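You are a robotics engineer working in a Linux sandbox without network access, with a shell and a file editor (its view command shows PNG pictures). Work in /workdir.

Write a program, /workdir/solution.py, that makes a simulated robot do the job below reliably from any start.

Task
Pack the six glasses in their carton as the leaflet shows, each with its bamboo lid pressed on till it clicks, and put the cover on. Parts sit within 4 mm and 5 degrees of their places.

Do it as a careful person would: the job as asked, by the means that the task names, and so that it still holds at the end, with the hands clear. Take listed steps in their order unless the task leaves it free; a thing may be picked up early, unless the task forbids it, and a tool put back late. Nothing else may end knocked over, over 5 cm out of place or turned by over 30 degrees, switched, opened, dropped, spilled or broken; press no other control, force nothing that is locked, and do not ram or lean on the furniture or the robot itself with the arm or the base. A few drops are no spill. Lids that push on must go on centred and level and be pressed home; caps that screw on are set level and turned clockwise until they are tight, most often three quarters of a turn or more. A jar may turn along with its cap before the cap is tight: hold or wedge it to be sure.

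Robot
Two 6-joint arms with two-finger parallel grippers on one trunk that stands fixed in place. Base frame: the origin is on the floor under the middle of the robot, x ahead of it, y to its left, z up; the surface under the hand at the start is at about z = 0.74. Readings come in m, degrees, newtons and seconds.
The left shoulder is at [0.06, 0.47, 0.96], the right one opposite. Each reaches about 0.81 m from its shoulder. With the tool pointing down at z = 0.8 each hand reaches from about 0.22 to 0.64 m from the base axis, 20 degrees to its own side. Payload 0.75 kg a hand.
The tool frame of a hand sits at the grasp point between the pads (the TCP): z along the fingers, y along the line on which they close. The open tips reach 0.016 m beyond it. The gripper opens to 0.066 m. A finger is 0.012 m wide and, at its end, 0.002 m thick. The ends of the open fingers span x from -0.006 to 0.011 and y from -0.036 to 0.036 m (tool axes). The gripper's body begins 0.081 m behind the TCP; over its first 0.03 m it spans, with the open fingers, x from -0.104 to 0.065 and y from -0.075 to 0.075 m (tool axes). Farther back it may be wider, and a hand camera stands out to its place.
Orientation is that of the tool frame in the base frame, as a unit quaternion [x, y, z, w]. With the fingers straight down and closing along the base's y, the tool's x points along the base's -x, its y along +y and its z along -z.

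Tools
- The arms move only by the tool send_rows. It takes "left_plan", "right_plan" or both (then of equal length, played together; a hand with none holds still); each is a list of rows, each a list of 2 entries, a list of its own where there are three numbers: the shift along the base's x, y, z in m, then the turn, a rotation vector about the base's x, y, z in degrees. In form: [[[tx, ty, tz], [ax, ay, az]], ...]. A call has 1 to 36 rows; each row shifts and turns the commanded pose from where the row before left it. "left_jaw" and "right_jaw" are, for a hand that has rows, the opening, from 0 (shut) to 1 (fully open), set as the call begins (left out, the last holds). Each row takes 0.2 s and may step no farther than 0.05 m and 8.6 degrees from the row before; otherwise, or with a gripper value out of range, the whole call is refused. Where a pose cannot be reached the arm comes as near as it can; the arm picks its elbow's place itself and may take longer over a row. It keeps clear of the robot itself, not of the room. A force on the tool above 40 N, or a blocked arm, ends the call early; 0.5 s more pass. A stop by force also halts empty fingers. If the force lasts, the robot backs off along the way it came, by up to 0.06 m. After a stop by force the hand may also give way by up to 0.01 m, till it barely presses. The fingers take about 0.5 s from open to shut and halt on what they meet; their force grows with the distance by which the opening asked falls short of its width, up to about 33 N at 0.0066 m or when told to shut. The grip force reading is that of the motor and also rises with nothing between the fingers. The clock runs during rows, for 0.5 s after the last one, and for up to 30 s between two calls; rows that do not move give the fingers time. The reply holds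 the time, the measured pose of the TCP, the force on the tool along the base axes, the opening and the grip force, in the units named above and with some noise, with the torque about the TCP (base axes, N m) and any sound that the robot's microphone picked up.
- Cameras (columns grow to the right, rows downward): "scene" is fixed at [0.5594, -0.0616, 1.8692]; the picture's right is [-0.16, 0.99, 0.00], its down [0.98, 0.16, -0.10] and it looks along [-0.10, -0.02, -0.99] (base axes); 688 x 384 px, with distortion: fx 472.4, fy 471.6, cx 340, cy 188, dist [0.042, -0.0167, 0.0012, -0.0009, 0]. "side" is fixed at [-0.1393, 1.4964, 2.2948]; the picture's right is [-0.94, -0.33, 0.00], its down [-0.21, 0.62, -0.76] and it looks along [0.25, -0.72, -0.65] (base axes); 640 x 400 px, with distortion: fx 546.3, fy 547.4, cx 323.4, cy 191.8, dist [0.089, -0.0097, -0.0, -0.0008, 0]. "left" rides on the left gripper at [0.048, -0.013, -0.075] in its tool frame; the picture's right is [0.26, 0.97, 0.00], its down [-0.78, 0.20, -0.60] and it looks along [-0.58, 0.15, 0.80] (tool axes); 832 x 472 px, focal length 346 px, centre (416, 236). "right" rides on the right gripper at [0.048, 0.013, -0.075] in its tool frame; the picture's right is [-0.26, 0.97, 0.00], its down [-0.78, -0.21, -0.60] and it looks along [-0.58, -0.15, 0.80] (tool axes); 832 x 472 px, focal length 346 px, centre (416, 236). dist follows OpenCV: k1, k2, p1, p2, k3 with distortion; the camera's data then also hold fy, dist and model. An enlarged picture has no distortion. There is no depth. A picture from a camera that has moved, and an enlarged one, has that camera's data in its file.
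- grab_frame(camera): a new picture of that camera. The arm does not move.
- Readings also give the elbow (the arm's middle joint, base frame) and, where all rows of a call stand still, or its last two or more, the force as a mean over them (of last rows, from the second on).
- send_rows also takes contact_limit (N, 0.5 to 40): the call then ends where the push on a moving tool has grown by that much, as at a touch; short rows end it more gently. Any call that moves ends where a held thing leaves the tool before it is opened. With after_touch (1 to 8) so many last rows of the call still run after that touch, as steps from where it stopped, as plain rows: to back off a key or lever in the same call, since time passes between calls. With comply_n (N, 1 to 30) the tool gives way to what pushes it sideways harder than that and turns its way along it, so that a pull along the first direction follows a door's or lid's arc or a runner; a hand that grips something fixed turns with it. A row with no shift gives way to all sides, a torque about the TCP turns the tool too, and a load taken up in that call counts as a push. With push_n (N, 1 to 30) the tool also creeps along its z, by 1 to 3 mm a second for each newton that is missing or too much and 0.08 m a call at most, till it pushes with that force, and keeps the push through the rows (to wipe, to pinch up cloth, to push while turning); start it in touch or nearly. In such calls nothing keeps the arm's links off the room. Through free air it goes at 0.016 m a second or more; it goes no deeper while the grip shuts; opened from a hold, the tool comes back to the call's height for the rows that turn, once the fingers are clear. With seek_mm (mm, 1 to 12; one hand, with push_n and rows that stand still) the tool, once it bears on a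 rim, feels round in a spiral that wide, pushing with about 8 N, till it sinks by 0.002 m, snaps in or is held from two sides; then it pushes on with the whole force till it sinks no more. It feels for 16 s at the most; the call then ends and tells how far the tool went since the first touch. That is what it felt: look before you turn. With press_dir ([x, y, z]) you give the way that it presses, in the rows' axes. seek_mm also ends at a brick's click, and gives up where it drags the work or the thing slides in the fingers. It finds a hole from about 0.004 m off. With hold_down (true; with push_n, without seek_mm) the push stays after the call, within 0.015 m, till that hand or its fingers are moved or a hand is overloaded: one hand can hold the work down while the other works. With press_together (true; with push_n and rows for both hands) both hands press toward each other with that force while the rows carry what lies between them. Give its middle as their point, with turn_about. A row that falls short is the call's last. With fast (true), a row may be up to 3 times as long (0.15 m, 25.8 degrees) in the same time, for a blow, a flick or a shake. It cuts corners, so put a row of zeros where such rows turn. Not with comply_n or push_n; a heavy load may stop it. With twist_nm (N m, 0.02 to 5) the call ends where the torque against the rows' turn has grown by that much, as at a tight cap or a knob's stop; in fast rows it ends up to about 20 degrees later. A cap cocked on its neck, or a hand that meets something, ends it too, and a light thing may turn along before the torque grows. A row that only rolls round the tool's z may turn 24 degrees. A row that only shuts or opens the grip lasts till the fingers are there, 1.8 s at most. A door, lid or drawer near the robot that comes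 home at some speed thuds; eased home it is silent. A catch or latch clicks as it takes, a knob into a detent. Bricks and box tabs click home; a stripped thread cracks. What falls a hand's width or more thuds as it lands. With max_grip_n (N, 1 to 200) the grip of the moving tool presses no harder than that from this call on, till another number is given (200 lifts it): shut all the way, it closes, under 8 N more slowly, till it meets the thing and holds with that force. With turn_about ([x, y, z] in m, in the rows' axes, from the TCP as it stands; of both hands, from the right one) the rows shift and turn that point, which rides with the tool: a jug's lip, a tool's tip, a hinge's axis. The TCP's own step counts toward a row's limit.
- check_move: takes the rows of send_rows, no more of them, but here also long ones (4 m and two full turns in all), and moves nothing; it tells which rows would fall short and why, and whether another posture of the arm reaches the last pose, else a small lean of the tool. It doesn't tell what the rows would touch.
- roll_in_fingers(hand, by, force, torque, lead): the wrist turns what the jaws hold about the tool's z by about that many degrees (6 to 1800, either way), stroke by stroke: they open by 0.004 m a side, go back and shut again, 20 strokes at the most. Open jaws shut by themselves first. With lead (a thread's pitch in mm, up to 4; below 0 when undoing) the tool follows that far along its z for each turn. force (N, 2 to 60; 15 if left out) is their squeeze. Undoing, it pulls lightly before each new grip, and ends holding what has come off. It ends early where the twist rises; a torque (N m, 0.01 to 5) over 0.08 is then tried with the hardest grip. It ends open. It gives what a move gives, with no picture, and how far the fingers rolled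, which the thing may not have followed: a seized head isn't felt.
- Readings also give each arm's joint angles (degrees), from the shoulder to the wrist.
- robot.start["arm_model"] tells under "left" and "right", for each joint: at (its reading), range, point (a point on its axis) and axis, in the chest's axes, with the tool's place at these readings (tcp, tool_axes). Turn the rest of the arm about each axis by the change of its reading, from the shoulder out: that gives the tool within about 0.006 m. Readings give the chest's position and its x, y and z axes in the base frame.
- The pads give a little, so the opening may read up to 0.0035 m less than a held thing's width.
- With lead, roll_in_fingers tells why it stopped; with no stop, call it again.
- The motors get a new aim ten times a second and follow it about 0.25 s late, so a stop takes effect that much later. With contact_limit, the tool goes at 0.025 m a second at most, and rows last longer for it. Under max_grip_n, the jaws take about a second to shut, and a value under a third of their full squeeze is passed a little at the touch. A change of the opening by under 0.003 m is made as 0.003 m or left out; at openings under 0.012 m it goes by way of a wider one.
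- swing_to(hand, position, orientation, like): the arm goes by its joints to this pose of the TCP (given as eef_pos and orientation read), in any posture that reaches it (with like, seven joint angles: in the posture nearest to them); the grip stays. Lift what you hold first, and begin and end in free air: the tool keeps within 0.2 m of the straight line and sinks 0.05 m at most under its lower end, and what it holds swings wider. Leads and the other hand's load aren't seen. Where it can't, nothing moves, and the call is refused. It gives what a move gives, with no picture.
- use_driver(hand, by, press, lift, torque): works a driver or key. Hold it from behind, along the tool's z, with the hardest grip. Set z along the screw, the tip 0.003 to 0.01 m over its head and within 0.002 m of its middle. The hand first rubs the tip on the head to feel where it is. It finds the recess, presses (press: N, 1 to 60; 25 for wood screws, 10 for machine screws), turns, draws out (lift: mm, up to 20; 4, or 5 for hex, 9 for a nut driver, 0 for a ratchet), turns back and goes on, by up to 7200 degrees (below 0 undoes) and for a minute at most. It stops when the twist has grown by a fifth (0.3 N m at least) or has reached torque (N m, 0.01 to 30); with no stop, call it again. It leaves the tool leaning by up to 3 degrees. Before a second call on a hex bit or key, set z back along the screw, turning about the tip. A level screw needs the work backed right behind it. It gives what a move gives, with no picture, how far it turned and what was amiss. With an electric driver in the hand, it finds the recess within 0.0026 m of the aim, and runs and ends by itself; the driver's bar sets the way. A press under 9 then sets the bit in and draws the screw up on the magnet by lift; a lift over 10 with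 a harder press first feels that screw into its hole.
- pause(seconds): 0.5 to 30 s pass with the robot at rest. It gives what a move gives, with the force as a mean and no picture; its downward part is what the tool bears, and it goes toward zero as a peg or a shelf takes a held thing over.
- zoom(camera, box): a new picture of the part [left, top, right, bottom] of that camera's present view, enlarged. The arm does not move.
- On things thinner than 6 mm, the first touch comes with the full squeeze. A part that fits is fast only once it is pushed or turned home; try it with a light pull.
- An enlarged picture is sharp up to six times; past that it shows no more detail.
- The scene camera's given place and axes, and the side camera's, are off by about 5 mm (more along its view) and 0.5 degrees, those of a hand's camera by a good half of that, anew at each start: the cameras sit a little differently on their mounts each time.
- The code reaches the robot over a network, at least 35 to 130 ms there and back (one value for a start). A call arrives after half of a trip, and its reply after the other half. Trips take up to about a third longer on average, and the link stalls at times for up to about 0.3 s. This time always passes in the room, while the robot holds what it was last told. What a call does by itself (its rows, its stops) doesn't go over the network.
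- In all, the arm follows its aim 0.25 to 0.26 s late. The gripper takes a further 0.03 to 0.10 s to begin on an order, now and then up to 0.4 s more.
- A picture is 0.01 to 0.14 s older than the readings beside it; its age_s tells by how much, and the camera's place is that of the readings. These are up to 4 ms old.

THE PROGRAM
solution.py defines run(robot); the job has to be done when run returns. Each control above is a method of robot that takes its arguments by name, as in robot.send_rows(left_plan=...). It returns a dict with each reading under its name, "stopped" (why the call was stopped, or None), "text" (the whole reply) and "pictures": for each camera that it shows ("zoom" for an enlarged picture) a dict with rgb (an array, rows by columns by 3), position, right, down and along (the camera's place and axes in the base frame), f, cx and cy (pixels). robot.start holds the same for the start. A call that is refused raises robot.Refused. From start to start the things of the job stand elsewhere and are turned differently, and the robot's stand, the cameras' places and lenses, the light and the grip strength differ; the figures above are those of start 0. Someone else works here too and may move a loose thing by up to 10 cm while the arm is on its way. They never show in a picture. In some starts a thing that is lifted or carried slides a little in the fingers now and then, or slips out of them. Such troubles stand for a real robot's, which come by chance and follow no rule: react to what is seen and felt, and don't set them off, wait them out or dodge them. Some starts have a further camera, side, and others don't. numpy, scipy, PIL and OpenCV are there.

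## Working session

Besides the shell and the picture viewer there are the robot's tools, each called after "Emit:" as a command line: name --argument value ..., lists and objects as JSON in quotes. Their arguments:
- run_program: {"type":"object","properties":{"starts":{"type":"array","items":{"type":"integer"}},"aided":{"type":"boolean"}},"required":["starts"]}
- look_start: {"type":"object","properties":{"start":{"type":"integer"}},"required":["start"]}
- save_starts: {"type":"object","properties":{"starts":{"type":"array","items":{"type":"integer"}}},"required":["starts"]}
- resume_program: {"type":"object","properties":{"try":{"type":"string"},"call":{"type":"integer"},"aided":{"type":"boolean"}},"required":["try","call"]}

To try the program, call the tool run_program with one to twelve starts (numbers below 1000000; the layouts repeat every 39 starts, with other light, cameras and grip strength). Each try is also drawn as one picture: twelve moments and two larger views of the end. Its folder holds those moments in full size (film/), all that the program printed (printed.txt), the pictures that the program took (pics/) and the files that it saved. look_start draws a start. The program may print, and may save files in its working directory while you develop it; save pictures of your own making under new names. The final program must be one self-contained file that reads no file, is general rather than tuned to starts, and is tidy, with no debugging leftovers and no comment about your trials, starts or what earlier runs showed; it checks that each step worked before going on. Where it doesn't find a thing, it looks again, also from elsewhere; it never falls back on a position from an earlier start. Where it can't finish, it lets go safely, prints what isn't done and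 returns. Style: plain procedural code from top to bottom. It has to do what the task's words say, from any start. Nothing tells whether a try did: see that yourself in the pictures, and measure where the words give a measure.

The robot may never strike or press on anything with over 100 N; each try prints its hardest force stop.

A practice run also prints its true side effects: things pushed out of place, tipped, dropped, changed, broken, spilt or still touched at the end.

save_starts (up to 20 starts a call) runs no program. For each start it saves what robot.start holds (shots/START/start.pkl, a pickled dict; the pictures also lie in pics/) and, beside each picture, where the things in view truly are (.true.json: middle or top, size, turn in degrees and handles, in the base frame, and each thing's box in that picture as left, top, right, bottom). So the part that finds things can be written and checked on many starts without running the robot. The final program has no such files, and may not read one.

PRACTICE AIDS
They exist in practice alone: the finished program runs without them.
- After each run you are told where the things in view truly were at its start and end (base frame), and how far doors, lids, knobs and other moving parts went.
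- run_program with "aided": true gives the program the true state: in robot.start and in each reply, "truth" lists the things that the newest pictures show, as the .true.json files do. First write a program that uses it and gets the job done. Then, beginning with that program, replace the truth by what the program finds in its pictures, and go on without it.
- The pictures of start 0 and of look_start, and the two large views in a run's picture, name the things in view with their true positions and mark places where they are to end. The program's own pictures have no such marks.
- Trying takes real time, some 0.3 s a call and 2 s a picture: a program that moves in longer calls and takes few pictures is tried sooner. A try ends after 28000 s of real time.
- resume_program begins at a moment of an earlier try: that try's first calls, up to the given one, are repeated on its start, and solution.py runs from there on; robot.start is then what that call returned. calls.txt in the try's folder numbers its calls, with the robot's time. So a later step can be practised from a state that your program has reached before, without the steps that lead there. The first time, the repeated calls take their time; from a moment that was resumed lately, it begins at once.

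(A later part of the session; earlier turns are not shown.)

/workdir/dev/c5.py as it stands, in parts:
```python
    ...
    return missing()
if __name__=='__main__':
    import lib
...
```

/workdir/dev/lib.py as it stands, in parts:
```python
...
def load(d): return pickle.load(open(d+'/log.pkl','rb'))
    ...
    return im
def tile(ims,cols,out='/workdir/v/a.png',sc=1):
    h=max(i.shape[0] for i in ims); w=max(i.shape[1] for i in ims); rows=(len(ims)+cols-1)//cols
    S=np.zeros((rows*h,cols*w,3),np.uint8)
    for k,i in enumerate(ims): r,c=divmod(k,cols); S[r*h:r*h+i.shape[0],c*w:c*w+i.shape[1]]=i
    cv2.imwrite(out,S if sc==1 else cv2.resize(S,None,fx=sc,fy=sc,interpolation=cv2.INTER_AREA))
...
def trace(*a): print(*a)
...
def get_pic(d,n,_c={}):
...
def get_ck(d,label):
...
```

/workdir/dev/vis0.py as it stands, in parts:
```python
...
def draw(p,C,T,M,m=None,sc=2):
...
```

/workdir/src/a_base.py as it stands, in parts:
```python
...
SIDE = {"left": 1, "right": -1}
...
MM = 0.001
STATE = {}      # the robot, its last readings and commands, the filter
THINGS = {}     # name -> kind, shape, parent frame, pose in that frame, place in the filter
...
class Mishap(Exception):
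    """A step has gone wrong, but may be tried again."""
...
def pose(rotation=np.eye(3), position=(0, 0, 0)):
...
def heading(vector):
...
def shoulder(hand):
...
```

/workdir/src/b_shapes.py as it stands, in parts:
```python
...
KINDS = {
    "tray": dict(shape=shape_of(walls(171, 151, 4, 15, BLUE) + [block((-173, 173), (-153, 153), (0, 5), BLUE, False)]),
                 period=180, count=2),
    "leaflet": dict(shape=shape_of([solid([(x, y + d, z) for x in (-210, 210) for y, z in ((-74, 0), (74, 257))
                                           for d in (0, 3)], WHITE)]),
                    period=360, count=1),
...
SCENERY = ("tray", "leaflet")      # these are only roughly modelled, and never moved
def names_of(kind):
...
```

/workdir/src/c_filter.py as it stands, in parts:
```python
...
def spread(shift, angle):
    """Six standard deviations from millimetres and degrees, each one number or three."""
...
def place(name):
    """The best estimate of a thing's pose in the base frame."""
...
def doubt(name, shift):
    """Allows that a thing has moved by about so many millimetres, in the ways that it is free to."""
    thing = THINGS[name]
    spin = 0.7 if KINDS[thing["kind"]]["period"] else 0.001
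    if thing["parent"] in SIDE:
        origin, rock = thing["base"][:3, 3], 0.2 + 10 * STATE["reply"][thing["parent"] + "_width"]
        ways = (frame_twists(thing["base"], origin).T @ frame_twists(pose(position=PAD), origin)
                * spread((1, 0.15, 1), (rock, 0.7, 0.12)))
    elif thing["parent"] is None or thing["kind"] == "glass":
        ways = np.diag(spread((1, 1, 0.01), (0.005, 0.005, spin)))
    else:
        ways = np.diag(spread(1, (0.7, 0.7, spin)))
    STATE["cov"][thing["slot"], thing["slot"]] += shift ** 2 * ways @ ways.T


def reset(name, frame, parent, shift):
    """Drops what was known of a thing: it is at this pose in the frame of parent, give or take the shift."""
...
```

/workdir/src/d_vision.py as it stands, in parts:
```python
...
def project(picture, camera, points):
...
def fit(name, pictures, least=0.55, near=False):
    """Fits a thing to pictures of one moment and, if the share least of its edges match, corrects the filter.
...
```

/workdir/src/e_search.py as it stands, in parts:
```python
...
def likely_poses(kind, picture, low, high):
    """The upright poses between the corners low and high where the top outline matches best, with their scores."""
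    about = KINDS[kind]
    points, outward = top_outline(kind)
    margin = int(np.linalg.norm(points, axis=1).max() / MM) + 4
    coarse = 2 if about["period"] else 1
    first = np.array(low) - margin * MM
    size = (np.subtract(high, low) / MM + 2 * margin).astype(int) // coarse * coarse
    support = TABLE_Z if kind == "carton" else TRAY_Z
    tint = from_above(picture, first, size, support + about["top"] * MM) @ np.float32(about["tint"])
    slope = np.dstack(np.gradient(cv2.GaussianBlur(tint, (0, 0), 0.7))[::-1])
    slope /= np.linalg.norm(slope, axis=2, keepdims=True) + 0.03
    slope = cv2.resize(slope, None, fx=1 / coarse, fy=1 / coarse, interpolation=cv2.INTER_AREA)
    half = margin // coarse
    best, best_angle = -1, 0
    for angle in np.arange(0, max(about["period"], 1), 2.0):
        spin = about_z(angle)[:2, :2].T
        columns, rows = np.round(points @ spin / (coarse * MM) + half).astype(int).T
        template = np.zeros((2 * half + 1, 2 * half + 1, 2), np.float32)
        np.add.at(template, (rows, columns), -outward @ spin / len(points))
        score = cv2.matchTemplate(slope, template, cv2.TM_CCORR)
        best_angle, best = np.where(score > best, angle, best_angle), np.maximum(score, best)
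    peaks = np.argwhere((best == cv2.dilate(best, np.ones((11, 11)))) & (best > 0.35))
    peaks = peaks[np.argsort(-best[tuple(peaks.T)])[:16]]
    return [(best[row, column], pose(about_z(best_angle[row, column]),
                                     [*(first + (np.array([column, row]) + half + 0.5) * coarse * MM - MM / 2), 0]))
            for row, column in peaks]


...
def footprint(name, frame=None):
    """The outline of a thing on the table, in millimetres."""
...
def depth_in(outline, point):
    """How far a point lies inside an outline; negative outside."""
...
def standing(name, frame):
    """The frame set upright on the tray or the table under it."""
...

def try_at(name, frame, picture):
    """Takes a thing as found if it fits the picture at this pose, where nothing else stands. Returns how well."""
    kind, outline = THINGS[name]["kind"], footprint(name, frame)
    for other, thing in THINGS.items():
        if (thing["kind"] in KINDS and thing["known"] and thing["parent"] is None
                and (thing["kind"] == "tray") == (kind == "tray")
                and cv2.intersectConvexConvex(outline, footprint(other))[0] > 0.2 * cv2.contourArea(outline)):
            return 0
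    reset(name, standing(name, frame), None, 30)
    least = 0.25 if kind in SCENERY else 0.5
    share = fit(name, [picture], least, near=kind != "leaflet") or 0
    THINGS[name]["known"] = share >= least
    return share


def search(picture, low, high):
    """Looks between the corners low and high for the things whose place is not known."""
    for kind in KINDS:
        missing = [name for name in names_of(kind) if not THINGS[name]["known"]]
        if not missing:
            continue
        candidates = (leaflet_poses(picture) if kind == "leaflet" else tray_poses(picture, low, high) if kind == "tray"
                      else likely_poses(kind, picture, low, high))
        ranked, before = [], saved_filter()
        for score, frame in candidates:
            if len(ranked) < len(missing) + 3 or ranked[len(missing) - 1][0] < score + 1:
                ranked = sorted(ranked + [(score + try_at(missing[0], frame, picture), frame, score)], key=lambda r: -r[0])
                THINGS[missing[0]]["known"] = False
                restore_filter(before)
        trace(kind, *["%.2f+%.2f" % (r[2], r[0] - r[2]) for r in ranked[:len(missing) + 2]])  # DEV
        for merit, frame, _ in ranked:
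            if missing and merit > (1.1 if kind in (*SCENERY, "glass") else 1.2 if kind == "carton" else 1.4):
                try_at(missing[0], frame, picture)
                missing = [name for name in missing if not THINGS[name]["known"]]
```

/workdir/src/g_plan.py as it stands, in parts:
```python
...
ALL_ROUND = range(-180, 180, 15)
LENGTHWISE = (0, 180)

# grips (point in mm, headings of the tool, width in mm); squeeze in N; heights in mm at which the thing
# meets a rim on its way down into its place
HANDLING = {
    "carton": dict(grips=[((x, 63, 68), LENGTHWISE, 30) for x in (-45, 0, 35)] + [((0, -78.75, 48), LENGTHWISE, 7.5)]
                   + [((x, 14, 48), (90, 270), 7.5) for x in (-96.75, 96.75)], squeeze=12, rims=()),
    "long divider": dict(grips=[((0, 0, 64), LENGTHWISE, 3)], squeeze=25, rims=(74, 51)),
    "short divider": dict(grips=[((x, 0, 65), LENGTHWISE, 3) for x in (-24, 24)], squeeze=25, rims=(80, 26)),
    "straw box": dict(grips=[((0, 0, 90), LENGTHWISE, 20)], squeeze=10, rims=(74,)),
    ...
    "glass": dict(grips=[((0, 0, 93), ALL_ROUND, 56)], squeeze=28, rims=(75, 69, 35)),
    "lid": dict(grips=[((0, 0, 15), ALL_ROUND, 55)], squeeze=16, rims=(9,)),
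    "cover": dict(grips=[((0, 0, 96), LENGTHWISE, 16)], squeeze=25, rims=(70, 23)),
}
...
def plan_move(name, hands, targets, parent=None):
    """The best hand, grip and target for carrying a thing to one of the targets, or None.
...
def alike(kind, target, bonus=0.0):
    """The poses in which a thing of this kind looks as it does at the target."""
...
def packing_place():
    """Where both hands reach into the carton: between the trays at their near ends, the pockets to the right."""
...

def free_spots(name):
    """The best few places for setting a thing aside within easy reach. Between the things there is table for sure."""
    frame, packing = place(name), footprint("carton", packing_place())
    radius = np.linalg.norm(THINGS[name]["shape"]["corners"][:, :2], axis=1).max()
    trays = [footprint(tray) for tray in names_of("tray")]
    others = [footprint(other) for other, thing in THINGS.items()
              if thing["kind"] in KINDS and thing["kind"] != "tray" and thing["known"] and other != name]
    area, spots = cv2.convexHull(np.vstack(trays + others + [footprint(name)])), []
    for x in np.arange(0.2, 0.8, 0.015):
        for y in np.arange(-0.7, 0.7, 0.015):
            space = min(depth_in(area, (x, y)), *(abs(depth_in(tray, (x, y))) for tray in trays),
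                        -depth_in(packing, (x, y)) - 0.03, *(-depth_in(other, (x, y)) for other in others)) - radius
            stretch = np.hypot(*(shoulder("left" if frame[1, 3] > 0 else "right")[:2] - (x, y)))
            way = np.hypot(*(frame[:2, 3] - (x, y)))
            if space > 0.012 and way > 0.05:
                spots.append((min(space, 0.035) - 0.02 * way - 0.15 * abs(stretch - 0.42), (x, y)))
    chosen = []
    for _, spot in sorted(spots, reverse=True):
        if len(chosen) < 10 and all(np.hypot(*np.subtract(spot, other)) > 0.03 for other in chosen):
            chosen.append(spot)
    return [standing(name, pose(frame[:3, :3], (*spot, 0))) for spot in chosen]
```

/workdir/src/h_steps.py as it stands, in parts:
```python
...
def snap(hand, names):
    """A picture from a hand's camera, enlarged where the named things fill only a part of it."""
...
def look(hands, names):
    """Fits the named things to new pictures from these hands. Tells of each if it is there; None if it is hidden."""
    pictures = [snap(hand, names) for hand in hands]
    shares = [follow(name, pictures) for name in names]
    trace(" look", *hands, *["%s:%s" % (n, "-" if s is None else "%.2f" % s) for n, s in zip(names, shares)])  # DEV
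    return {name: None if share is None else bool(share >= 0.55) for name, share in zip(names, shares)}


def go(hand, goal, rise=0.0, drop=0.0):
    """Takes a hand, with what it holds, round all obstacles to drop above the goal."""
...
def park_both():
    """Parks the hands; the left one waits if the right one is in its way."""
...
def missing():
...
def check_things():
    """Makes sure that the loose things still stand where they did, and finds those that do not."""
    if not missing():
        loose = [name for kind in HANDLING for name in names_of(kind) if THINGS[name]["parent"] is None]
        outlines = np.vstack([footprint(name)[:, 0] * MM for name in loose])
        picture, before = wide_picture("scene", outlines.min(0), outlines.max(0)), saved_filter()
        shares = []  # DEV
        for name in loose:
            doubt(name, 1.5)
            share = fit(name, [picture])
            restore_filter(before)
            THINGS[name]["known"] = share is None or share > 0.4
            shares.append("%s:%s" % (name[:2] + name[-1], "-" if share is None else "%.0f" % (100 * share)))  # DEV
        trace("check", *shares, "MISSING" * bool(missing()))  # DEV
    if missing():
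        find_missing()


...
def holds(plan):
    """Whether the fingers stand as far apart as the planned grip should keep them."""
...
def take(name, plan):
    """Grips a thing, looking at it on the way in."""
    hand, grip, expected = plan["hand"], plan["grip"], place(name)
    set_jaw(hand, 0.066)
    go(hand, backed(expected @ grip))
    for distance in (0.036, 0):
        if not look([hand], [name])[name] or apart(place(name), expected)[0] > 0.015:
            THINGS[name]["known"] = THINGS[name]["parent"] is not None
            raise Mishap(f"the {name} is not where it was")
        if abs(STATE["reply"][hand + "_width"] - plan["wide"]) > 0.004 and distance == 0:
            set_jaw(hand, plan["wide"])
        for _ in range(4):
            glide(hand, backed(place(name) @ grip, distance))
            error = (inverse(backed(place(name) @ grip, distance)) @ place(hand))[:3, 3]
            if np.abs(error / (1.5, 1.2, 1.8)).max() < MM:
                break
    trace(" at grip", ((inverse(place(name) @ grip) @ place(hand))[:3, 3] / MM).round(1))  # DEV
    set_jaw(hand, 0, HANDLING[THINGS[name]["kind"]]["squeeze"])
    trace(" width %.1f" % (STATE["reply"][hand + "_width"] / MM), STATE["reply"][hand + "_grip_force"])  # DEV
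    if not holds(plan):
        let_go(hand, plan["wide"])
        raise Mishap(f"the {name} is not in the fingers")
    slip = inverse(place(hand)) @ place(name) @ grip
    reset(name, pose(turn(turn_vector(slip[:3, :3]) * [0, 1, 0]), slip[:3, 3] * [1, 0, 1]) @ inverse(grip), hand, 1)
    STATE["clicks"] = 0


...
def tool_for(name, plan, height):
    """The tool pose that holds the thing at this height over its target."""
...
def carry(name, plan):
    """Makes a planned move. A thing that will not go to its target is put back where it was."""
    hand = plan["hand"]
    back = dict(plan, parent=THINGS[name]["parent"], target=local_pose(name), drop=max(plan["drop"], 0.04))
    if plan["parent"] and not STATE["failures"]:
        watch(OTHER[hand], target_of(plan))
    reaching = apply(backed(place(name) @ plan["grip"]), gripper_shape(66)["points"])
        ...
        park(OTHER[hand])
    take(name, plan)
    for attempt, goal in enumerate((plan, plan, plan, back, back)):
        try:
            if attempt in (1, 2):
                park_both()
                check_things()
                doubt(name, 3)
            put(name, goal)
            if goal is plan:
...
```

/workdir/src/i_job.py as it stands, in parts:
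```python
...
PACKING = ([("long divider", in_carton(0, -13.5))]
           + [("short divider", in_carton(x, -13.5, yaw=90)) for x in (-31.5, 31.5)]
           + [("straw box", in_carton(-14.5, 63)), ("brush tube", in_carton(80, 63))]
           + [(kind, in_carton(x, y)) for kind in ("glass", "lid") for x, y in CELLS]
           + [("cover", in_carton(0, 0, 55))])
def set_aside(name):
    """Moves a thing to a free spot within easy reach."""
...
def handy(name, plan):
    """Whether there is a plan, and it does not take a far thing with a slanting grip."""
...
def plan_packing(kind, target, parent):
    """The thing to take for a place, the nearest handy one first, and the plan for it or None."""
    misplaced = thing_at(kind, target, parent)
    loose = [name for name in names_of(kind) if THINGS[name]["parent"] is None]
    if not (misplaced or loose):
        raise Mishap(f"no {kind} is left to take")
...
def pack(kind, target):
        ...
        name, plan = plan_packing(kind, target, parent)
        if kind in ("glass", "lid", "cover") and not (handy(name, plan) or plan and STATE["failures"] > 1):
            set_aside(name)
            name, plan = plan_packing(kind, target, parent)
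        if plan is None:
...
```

```bash
cd /workdir; grep -h "shifted" runs/031_*/trace.txt | awk '{print $4,$5,$6}' | sed 's/ [0-9] / /' | awk '{print $1,$2}' | sort | uniq -c | sort -rn | head -30; python3 - <<'E'
import glob,re
for d in sorted(glob.glob('/workdir/runs/031_*')):
    mx=[]
    for l in open(d+'/trace.txt'):
        if '=====' in l: step=l.split()[-1]
        m=re.search(r'slip \[(.*?)\] \[(.*?)\]',l)
        if m:
            a=[float(x) for x in m.group(1).split()]; b=[float(x) for x in m.group(2).split()]
            if max(map(abs,a))>3.5 or max(map(abs,b))>5:
                if not mx or mx[-1][0]!=step: mx.append((step,l.split()[0],a,b))
    print(d[-8:],mx)
E
```

```text
     26 glass 4
      8 lid 4
      3 long divider
      2 straw box
      2 lid 14
      1 short divider
      1 cover 0.98
      1 carton 0.99
      1 carton 0.97
      1 carton 0.96
      1 carton 0.94
      1 carton 0.93
      1 carton 0.92
      1 carton 0.91
      1 brush tube
start103 []
_start50 []
_start53 []
_start62 [('straw', '249', [-1.33, 0.16, 8.91], [-0.22, -0.06, 0.21]), ('glass0', '327', [1.97, -0.09, 7.04], [-0.98, 1.16, -0.1])]
_start66 []
_start68 [('lid3', '852', [-0.42, -0.13, 1.11], [-1.74, 7.34, -0.02])]
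_start73 []
_start78 [('glass5', '637', [6.69, 0.06, 3.93], [1.41, 3.96, -0.07])]
_start79 []
_start83 []
_start84 [('carton', '86', [-0.14, -0.16, 0.81], [-0.31, -8.97, 0.07]), ('long', '125', [-0.01, -0.01, 3.56], [0.09, 1.6, 0.03]), ('lid2', '791', [0.58, 0.13, 0.74], [-0.59, 6.8, 0.19])]
_start93 [('long', '110', [1.53, 0.01, 7.27], [0.01, 0.03, 0.17]), ('lid5', '891', [-0.46, -0.0, 6.65], [0.78, 1.15, -0.02]), ('cover', '956', [1.5, -0.2, 7.23], [0.48, -0.17, -0.17])]
```

```bash
cd /workdir/dev; cat > t4.py <<'E'
from lib import *
get_ck('031_start103','long')
def topview(extra=()):
    im=np.full((750,1500,3),255,np.uint8)
    f=lambda P:np.c_[750-P[:,1],900-P[:,0]].astype(np.int32)
    for n,t in THINGS.items():
        if t['kind'] in KINDS and t['known']:
            P=f(footprint(n)[:,0]); cv2.polylines(im,[P],True,(0,0,0),1,cv2.LINE_AA); cv2.putText(im,n[:2]+n[-1],tuple(P.mean(0).astype(int)-[12,-4]),0,0.4,(200,0,0))
    for o in extra: cv2.polylines(im,[f(o[:,0])],True,(0,0,255),1,cv2.LINE_AA)
    return im
if __name__=='__main__':
    cv2.imwrite('/workdir/v/a.png',topview())
E
python3 t4.py
```

```text
(no output)
```

View /workdir/v/a.png

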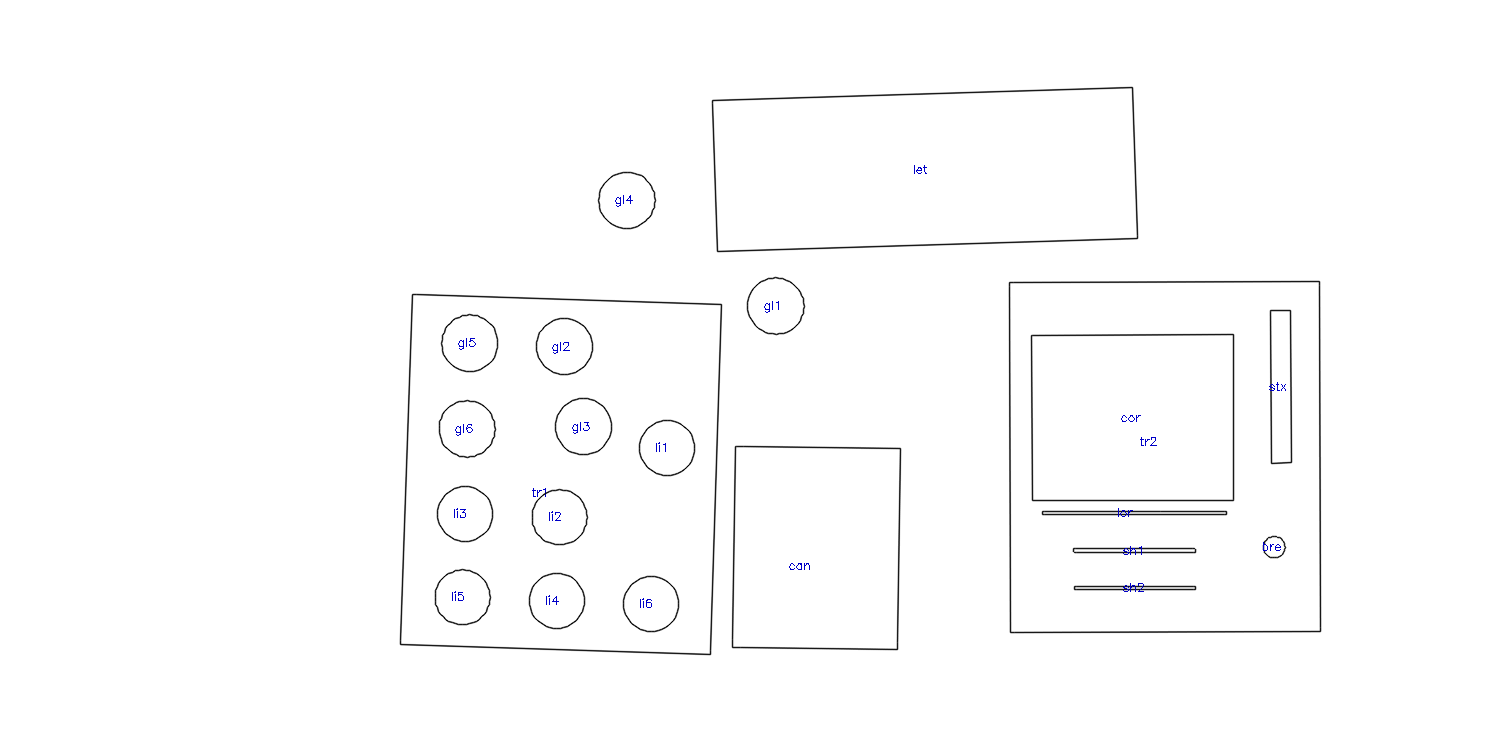

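```bash
cd /workdir; python3 dev/sumr.py 031 8; grep -B22 -A16 "cannot find" runs/031_start68/trace.txt | cut -c1-200
```

```text
031_start50 UNFINISHED lid5 the lid 3 is not where it was cpu 79 calls 1025
      glass5@599:the glass 4 is not where it was
      lid5@922:in carry the lid 3 cannot be made out in the fingers 0.0537
      lid5@923:SOUND send_rows thud
      lid5@923:STOPPED left stopped in row 21 (left hand): the held thing left the to
      lid5@935:in carry the lid 3 has left the tool 0.0
      lid5@943:the lid 3 is not where it was let go
      lid5@960:the lid 3 is not where it was
      lid5@976:the lid 3 is not where it was
031_start53 DONE cpu 75 calls 997
031_start62 DONE cpu 68 calls 938
      glass0@341:stall 2 53.7 to 44.7 reached 50.3 -1.9
      lid0@669:stall 2 9.2 to 3.0 reached 7.4 4.0
031_start66 DONE cpu 69 calls 934
      carton@42:the carton is not where it was
      long@112:stall 2 59.8 to 55.0 reached 62.3 1.6
031_start68 DONE cpu 76 calls 1003
      calibrate@37:cannot find: short divider 2
      glass3@521:lost li5:22
031_start73 DONE cpu 70 calls 997
031_start78 DONE cpu 72 calls 1008
      glass0@339:stall 2 45.5 to 39.0 reached 44.1 -1.1
      glass5@608:the glass 3 is not where it was
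031_start79 DONE cpu 66 calls 918
031_start83 DONE cpu 69 calls 967
      glass1@415:stall 3 36.1 to 27.1 reached 35.2 4.0
      glass3@523:stall 2 76.8 to 73.0 reached 76.6 -0.4
031_start84 DONE cpu 77 calls 1022
      cover@956:STOPPED right stopped in row 7 (right hand): the held thing left the t
      cover@956:in carry stopped in row 7 (right hand): the held thing left the tool; 
      cover@961:stopped in row 7 (right hand): the held thing left the tool; the comma
031_start93 DONE cpu 72 calls 971
      carton@51:the carton is not where it was
031_start103 SHED long no grip takes the long divider to its place cpu 26 calls 116
      carton@47:lost cor:39
      long@85:no grip takes the long divider to its place
      long@92:no grip takes the long divider to its place
      long@98:no grip takes the long divider to its place
      long@104:no grip takes the long divider to its place
      long@110:no grip takes the long divider to its place
      long@116:no grip takes the long divider to its place
      long@116:UNFINISHED no grip takes the long divider to its place
   0     0 ===== calibrate
  13    12 tray patch [311. 352.]
  13    12 tray patch [353. 313.]
  13    12 tray 0.98+0.75 0.97+0.48
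  13    12 leaflet 0.80+1.00 0.80+0.37 0.80+0.27
  13    12 carton 0.71+0.90 0.48+0.54 0.43+0.57
  13    12 cover 0.87+1.00 0.55+0.60 0.52+0.53
  13    12 long divider 0.79+0.94 0.77+0.00 0.74+0.00
  13    12 short divider 0.82+0.00 0.82+0.00 0.82+0.00 0.82+0.00
  13    12 straw box 0.68+0.90 0.61+0.20 0.58+0.14
  13    12 brush tube 0.88+0.76 0.61+0.17 0.59+0.16
  13    12 glass 0.89+0.96 0.89+0.93 0.88+0.93 0.87+0.92 0.88+0.91 0.72+0.86 0.40+0.07
  13    12 lid 0.85+0.88 0.83+0.83 0.84+0.80 0.83+0.76 0.85+0.70 0.84+0.61 0.56+0.00 0.49+0.00
  15    29 short divider 0.59+0.35 0.46+0.30 0.72+0.00 0.71+0.00
  18    37 short divider 0.80+0.93 0.79+0.88 0.69+0.48 0.69+0.45
  21    48 short divider 0.62+0.75 0.58+0.55 0.57+0.43
  24    60 short divider 0.59+0.37 0.66+0.24 0.63+0.23
  27    71 short divider 0.53+0.23 0.54+0.22 0.46+0.14
  30    82 short divider 0.71+0.67 0.52+0.78 0.63+0.58
  33    90 short divider 0.45+0.24 0.44+0.19 0.52+0.00
  36    97 short divider 0.46+0.45 0.40+0.22 0.41+0.21
  37   100 MISHAP cannot find: short divider 2
  46   100 short divider 0.83+0.00 0.83+0.00 0.83+0.00
  48   108 short divider 0.63+0.60 0.56+0.42 0.57+0.33
  51   116 short divider 0.77+0.87 0.68+0.90 0.69+0.83
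  54   128 calibrate left 0.96 0.92 0.97 0.89 - - - - - -
  56   131 calibrate left 0.98 0.90 0.99 1.00 - - - - - -
  58   135 calibrate left 0.92 0.95 0.82 0.82 - - - - - -
  60   138 calibrate left 0.94 0.85 0.86 - - - - - - -
  65   146 check can:90 lor:91 sh1:94 sh2:93 stx:92 bre:81 gl1:94 gl2:94 gl3:96 gl4:95 gl5:90 gl6:88 li1:97 li2:91 li3:94 li4:91 li5:94 li6:94 cor:99 
  67   153 calibrate right 0.95 0.94 1.00 - - - 0.85 - 0.85 0.86
  69   156 calibrate right 0.90 0.94 0.65 - - - - - - -
  71   161 calibrate right 0.98 0.86 0.97 0.90 - - - - - -
  73   165 calibrate right 0.90 0.97 0.99 - - - - - - 0.83
  74   172 ===== carton
  78   172 check can:91 lor:90 sh1:94 sh2:92 stx:91 bre:80 gl1:94 gl2:91 gl3:97 gl4:93 gl5:91 gl6:89 li1:98 li2:92 li3:97 li4:91 li5:94 li6:94 cor:100 
  78   172 plan lid 6 left tilt 10 score 1.44 yaw 60 to -0
  81   182  look left lid 6:0.92
```

```bash
cd /workdir/dev; cat > t5.py <<'E'
from lib import *
p=get_pic('031_start68',46)
for n in names_of('short divider'): THINGS[n]['known']=False
low, high = (0.2, -0.7), (0.85, 0.62)
C=likely_poses('short divider',p,low,high)
for s,f in C: print('%.2f'%s,f[:2,3],round(heading(f[:3,0])),[n for n,t in THINGS.items() if t['kind'] in KINDS and t['known'] and t['kind']!='tray' and depth_in(footprint(n),f[:2,3])>-0.005])
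S=pickle.load(open('/workdir/runs/031_start68/ck_long.pkl','rb'))[1][1]
for n in names_of('short divider'): print(n,S[n]['base'][:3,3],heading(S[n]['base'][:3,0]))
c=project(p,place(p['camera']),S['short divider 1']['base'][None,:3,3])[0].astype(int)
im=p['rgb'][max(c[1]-220,0):c[1]+220,max(c[0]-260,0):c[0]+260,::-1]
cv2.imwrite('/workdir/v/a.png',cv2.resize(im,None,fx=2,fy=2,interpolation=cv2.INTER_CUBIC))
E
python3 t5.py
```

```text
0.83 [ 0.473 -0.138] 82 ['carton']
0.83 [ 0.475 -0.123] 82 ['carton']
0.83 [ 0.477 -0.109] 82 ['carton']
0.82 [ 0.481 -0.081] 82 ['carton']
0.82 [ 0.479 -0.095] 82 ['carton']
0.82 [ 0.483 -0.067] 82 ['carton']
0.81 [ 0.556 -0.209] 172 ['carton']
0.81 [ 0.531 -0.205] 172 ['carton']
0.80 [ 0.623 -0.16 ] 82 ['carton']
0.80 [ 0.543 -0.207] 172 ['carton']
0.80 [ 0.625 -0.146] 82 ['carton']
0.80 [ 0.627 -0.132] 82 ['carton']
0.79 [ 0.629 -0.117] 82 ['carton']
0.79 [ 0.631 -0.103] 82 ['carton']
0.79 [ 0.633 -0.089] 82 ['carton']
0.78 [ 0.515 -0.203] 172 ['carton']
short divider 1 [ 0.36  -0.404  0.745] 94.0
short divider 2 [ 0.401 -0.38   0.745] 94.0
```

View /workdir/v/a.png

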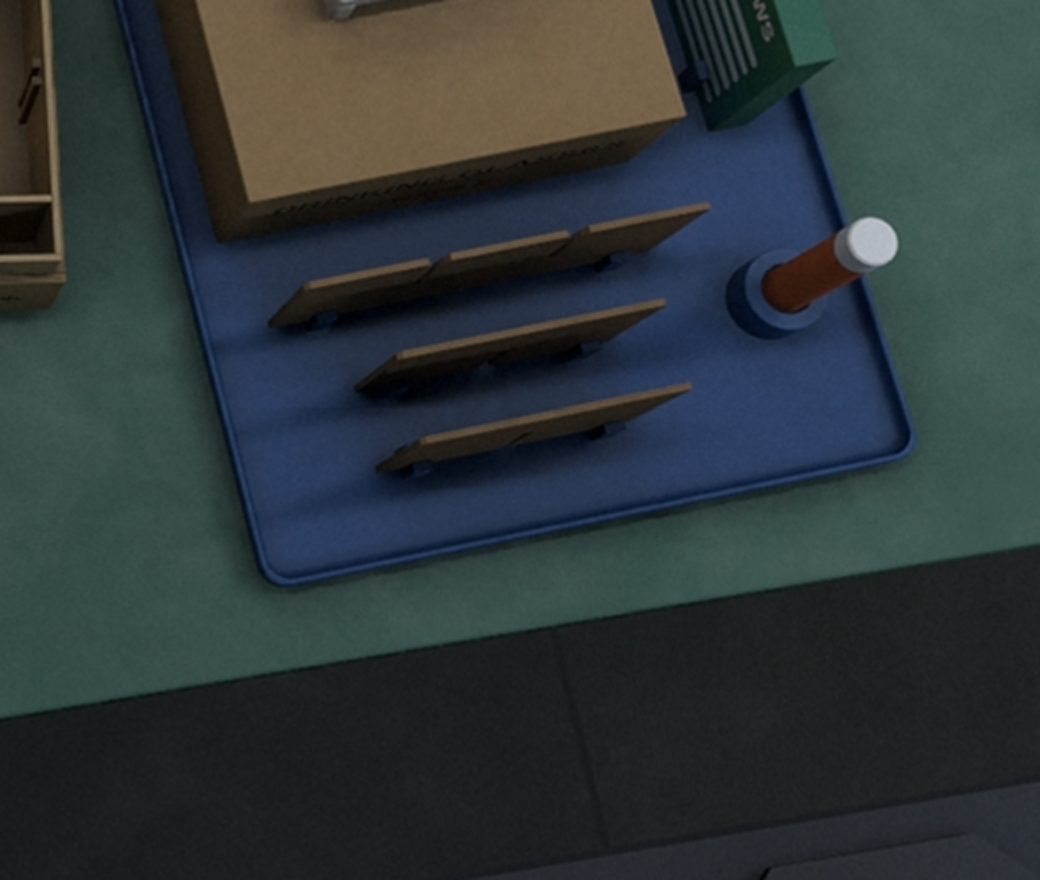

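```bash
cd /workdir; rm -rf src_old5; cp -r src src_old5; python3 - <<'E'
import re
def sub(f,a,b):
    s=open(f).read(); assert s.count(a)==1,(f,a,s.count(a)); open(f,'w').write(s.replace(a,b))
# search: leave out occupied places before cutting the list
sub('src/e_search.py','peaks = peaks[np.argsort(-best[tuple(peaks.T)])[:16]]','peaks = peaks[np.argsort(-best[tuple(peaks.T)])[:150]]')
sub('src/e_search.py','''def try_at(name, frame, picture):
    """Takes a thing as found if it fits the picture at this pose, where nothing else stands. Returns how well."""
    kind, outline = THINGS[name]["kind"], footprint(name, frame)
    for other, thing in THINGS.items():
        if (thing["kind"] in KINDS and thing["known"] and thing["parent"] is None
                and (thing["kind"] == "tray") == (kind == "tray")
                and cv2.intersectConvexConvex(outline, footprint(other))[0] > 0.2 * cv2.contourArea(outline)):
            return 0
    reset(name, standing(name, frame), None, 30)
    least = 0.25 if kind in SCENERY else 0.5
    share = fit(name, [picture], least, near=kind != "leaflet") or 0
''','''def loose_things(kinds):
    """The things of these kinds that are known to stand on the table or a tray."""
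    return [name for kind in kinds for name in names_of(kind) if THINGS[name]["known"] and not THINGS[name]["parent"]]


def vacant(name, frame):
    """Whether nothing else stands where a thing would at this pose."""
    outline = footprint(name, frame)
    rivals = loose_things(kind for kind in KINDS if (kind == "tray") == (THINGS[name]["kind"] == "tray"))
    return all(cv2.intersectConvexConvex(outline, footprint(other))[0] < 0.2 * cv2.contourArea(outline)
               for other in rivals)


def try_at(name, frame, picture):
    """Takes a thing as found if it fits the picture at this pose. Returns how well it does."""
    kind = THINGS[name]["kind"]
    reset(name, standing(name, frame), None, 30)
    least = 0.25 if kind in SCENERY else 0.5
    share = fit(name, [picture], least, near=kind != "leaflet") or 0
''')
sub('src/e_search.py','''        for score, frame in candidates:
            if len''','''        for score, frame in [candidate for candidate in candidates if vacant(missing[0], candidate[1])][:16]:
            if len''')
sub('src/e_search.py','''            if missing and merit > (1.1 if kind in (*SCENERY, "glass") else 1.2 if kind == "carton" else 1.4):
''','''            if missing and merit > enough and vacant(missing[0], frame):
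''')
sub('src/e_search.py','''        for merit, frame, _ in ranked:
''','''        enough = 1.1 if kind in (*SCENERY, "glass") else 1.2 if kind == "carton" else 1.4
        for merit, frame, _ in ranked:
''')
# look: glass last
sub('src/h_steps.py','''    pictures = [snap(hand, names) for hand in hands]
''','''    pictures = [snap(hand, names) for hand in hands]
    names = sorted(names, key=lambda name: THINGS[name]["kind"] == "glass")        # glass is the easiest to mistake
''')
# deeper grips
sub('src/g_plan.py','"lid": dict(grips=[((0, 0, 15)','"lid": dict(grips=[((0, 0, 12)')
sub('src/g_plan.py','"cover": dict(grips=[((0, 0, 96)','"cover": dict(grips=[((0, 0, 93)')
# free spots on a raster
s=open('src/g_plan.py').read(); i=s.index('def free_spots')
s=s[:i]+'''def free_spots(name):
    """The best few poses for setting a thing aside within easy reach. Between the things there is table for sure."""
    frame, cell = place(name), 5
    grid = np.dstack(np.meshgrid(np.arange(150, 850, cell), np.arange(-750, 750, cell)))

    def distance_to(outlines, first=grid[0, 0], size=grid.shape[:2], draw=cv2.fillConvexPoly):
        canvas = np.ones(size, np.uint8)
        for outline in outlines:
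            draw(canvas, np.round((outline[:, 0] - first) / cell).astype(np.int32), 0)
        return cv2.distanceTransform(canvas, cv2.DIST_L2, 5) * cell * MM

    return None
'''
E
grep -n "def free_spots" -A22 src/g_plan.py | head -5
```

```text
179:def free_spots(name):
180-    """The best few places for setting a thing aside within easy reach. Between the things there is table for sure."""
181-    frame, packing = place(name), footprint("carton", packing_place())
182-    radius = np.linalg.norm(THINGS[name]["shape"]["corners"][:, :2], axis=1).max()
183-    trays = [footprint(tray) for tray in names_of("tray")]
```

```bash
cd /workdir; python3 - <<'E'
def sub(f,a,b):
    s=open(f).read(); assert s.count(a)==1,(f,a,s.count(a)); open(f,'w').write(s.replace(a,b))
s=open('src/g_plan.py').read(); i=s.index('def free_spots')
s=s[:i]+'''def grown(outline, name):
    """An outline, widened to where the middle of a thing would be as it touches it."""
    own = footprint(name, pose(place(name)[:3, :3]))[:, 0]
    return cv2.convexHull((outline - own).reshape(-1, 2))


def free_spots(name):
    """The best few places for setting a thing aside within easy reach. Between the things there is table for sure."""
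    frame = place(name)
    corners = cv2.approxPolyDP(footprint(name, pose(frame[:3, :3])), 3, True)[:, 0] * MM
    trays = [footprint(tray) for tray in names_of("tray")]
    others = [footprint(other) for other in loose_things(("leaflet", *HANDLING)) if other != name]
    area = cv2.convexHull(np.vstack(trays + others + [footprint(name)]))
    keep_off = [(grown(other, name), 0.008) for other in others]
    keep_off.append((grown(footprint("carton", packing_place()), name), 0.03))
    grounds = [(tray, keep_off) for tray in trays] + [(area, keep_off + [(grown(tray, name), 0) for tray in trays])]
    spots = []
    for spot in np.mgrid[0.2:0.8:0.015, -0.7:0.7:0.015].reshape(2, -1).T:
        space = max(min(*(depth_in(ground, spot + corner) for corner in corners),
                        *(-depth_in(outline, spot) - extra for outline, extra in taken)) for ground, taken in grounds)
        stretch = np.linalg.norm(shoulder("left" if frame[1, 3] > 0 else "right")[:2] - spot)
        way = np.linalg.norm(frame[:2, 3] - spot)
        if space > 0.012 and way > 0.025:
            spots.append((min(space, 0.035) - 0.02 * way - 0.15 * abs(stretch - 0.42), tuple(spot)))
    chosen = []
    for _, spot in sorted(spots, reverse=True):
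        if len(chosen) < 10 and all(np.hypot(*np.subtract(spot, other)) > 0.03 for other in chosen):
            chosen.append(spot)
    return [standing(name, pose(frame[:3, :3], (*spot, 0))) for spot in chosen]


def in_the_way(name, targets, parent):
    """A loose neighbour without which there would be a grip for a thing, or None."""
    for other in loose_things(FREE_STANDING):
        if other != name and depth_in(grown(footprint(other), name), place(name)[:2, 3]) > -0.04:
            THINGS[other]["known"] = False
            plan = plan_move(name, SIDE, targets, parent)
            THINGS[other]["known"] = True
            if plan:
                return other
    return None
'''
open('src/g_plan.py','w').write(s)
sub('src/g_plan.py','''LENGTHWISE = (0, 180)
''','''LENGTHWISE = (0, 180)
FREE_STANDING = ("glass", "lid", "cover")
''')
sub('src/i_job.py','''        if kind in ("glass", "lid", "cover") and not (handy(name, plan) or plan and STATE["failures"] > 1):
            set_aside(name)
''','''        neighbour = None if plan else in_the_way(name, alike(kind, target), parent)
        if neighbour or kind in FREE_STANDING and not (handy(name, plan) or plan and STATE["failures"] > 1):
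            set_aside(neighbour or name)
''')
sub('src/h_steps.py','''        loose = [name for kind in HANDLING for name in names_of(kind) if THINGS[name]["parent"] is None]
''','''        loose = loose_things(HANDLING)
''')
sub('src/i_job.py','''    loose = [name for name in names_of(kind) if THINGS[name]["parent"] is None]
''','''    loose = loose_things([kind])
''')
# carry: retry in place first
sub('src/h_steps.py','''            if attempt in (1, 2):
                park_both()
                check_things()
                doubt(name, 3)
''','''            if attempt == 2:
                park_both()
                check_things()
            if attempt:
                doubt(hand, 1.5)
                doubt(name, 3)
''')
sub('src/h_steps.py','''    look([hand], [name])
    go(hand, tool_for(name, plan, 0), drop=plan["drop"])
''','''    if not holds(plan):
        raise Mishap(f"the {name} has left the tool")
    look([hand], [name])
    go(hand, tool_for(name, plan, 0), drop=plan["drop"])
''')
sub('src/c_filter.py','''    spin = 0.7 if KINDS[thing["kind"]]["period"] else 0.001
    if thing["parent"] in SIDE:
''','''    spin = 0.7 if name in SIDE or KINDS[thing["kind"]]["period"] else 0.001
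    if name in SIDE:
        ways = np.diag(spread(1, 0.3))
    elif thing["parent"] in SIDE:
''')
E
cat dev/c5.py; cd dev; cat > t6.py <<'E'
from t4 import *
get_ck('031_start103','long'); STATE['failures']=0
t=time.time(); kind,target=PACKING[0]
print(plan_packing(kind,target,'carton')); print(in_the_way('long divider',alike(kind,target),'carton'),time.time()-t)
S=free_spots('cover'); print([s[:3,3] for s in S],time.time()-t)
L=free_spots('lid 1'); print(time.time()-t)
cv2.imwrite('/workdir/v/a.png',topview([footprint('cover',s) for s in S]+[footprint('lid 1',s) for s in L]))
targets = [option for rank, spot in enumerate(S) for option in alike('cover', spot, -0.04 * rank)[::2]]
p=plan_move('cover',SIDE,targets); print(p['target'][:3,3])
reset('cover',p['target'],None,1); print(plan_packing(kind,target,'carton')[1]['hand'])
E
python3 t6.py
```

```text
from c4 import *
import c4
def setup(s):
    st,T,F=world(s)
    L=np.array([t['centre'][:2] for t in T if 'lid' in t['name']]); G=np.array([t['centre'][:2] for t in T if 'glass' in t['name']])
    ontray=[t for t in T if t['foot_top_z'][0]>0.744]
    Gt=np.array([t['centre'][:2] for t in ontray if 'glass' in t['name']])@F[:2,:2]
    c=np.array([Gt[:,0].min()-0.043,(Gt[:,1].min()+Gt[:,1].max())/2])
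    add_thing('tray 2','tray',pose(F,F@[*c,0.74]),spread(1,1))
    n=len(L)
    for y in (-0.095,0,0.095):
        if n<6: n+=1; add_thing(f'lid {n}','lid',pose(F,F@[c[0]-0.126,c[1]+y,0.745]),spread(1,1))
    add_thing('leaflet','leaflet',pose(F@about_z(-90),F@[c[0]+0.29,c[1]-0.36,0.74]),spread(1,1))
    return missing()
if __name__=='__main__':
    import lib
    G=lib.__dict__
    OUT=[]
    G['press_home']=lambda *a:True
    def carry(name,plan,berth=0):
        T=(place(plan['parent']) if plan['parent'] else np.eye(4))@plan['target']
        add_thing(name,THINGS[name]['kind'],plan['target'],spread(1,1),plan['parent']); return True
    G['carry']=carry; G['park_both']=lambda:0; G['check_things']=lambda:0
    G['trace']=lambda *a: OUT.append(a[1][:2]+a[2][0].upper()+str(a[4])+'/'+a[5][6:9] if a[0]=='plan' else str(a))
    for s in map(int,sys.argv[1:]):
        OUT.clear(); t=time.time(); m=setup(s); start_servo()
        try:
            persist(bring_carton); OUT.append('|')
            for p in PACKING: persist(pack,*p)
        except Unfinished as e: OUT.append('FAIL '+str(e))
        print(s,m or '',packing_place()[:2,3].round(2),'%.0fs'%(time.time()-t),*OUT,flush=True)
('long divider', None)
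plan long divider right tilt 0 score 1.79 yaw 90 to -181
cover 0.07839846611022949
[array([ 0.515, -0.385,  0.745])] 0.4211850166320801
0.8808567523956299
plan cover right tilt 0 score 1.86 yaw -90 to -90
[ 0.515 -0.385  0.745]
plan long divider right tilt 0 score 1.79 yaw 90 to -181
right
```

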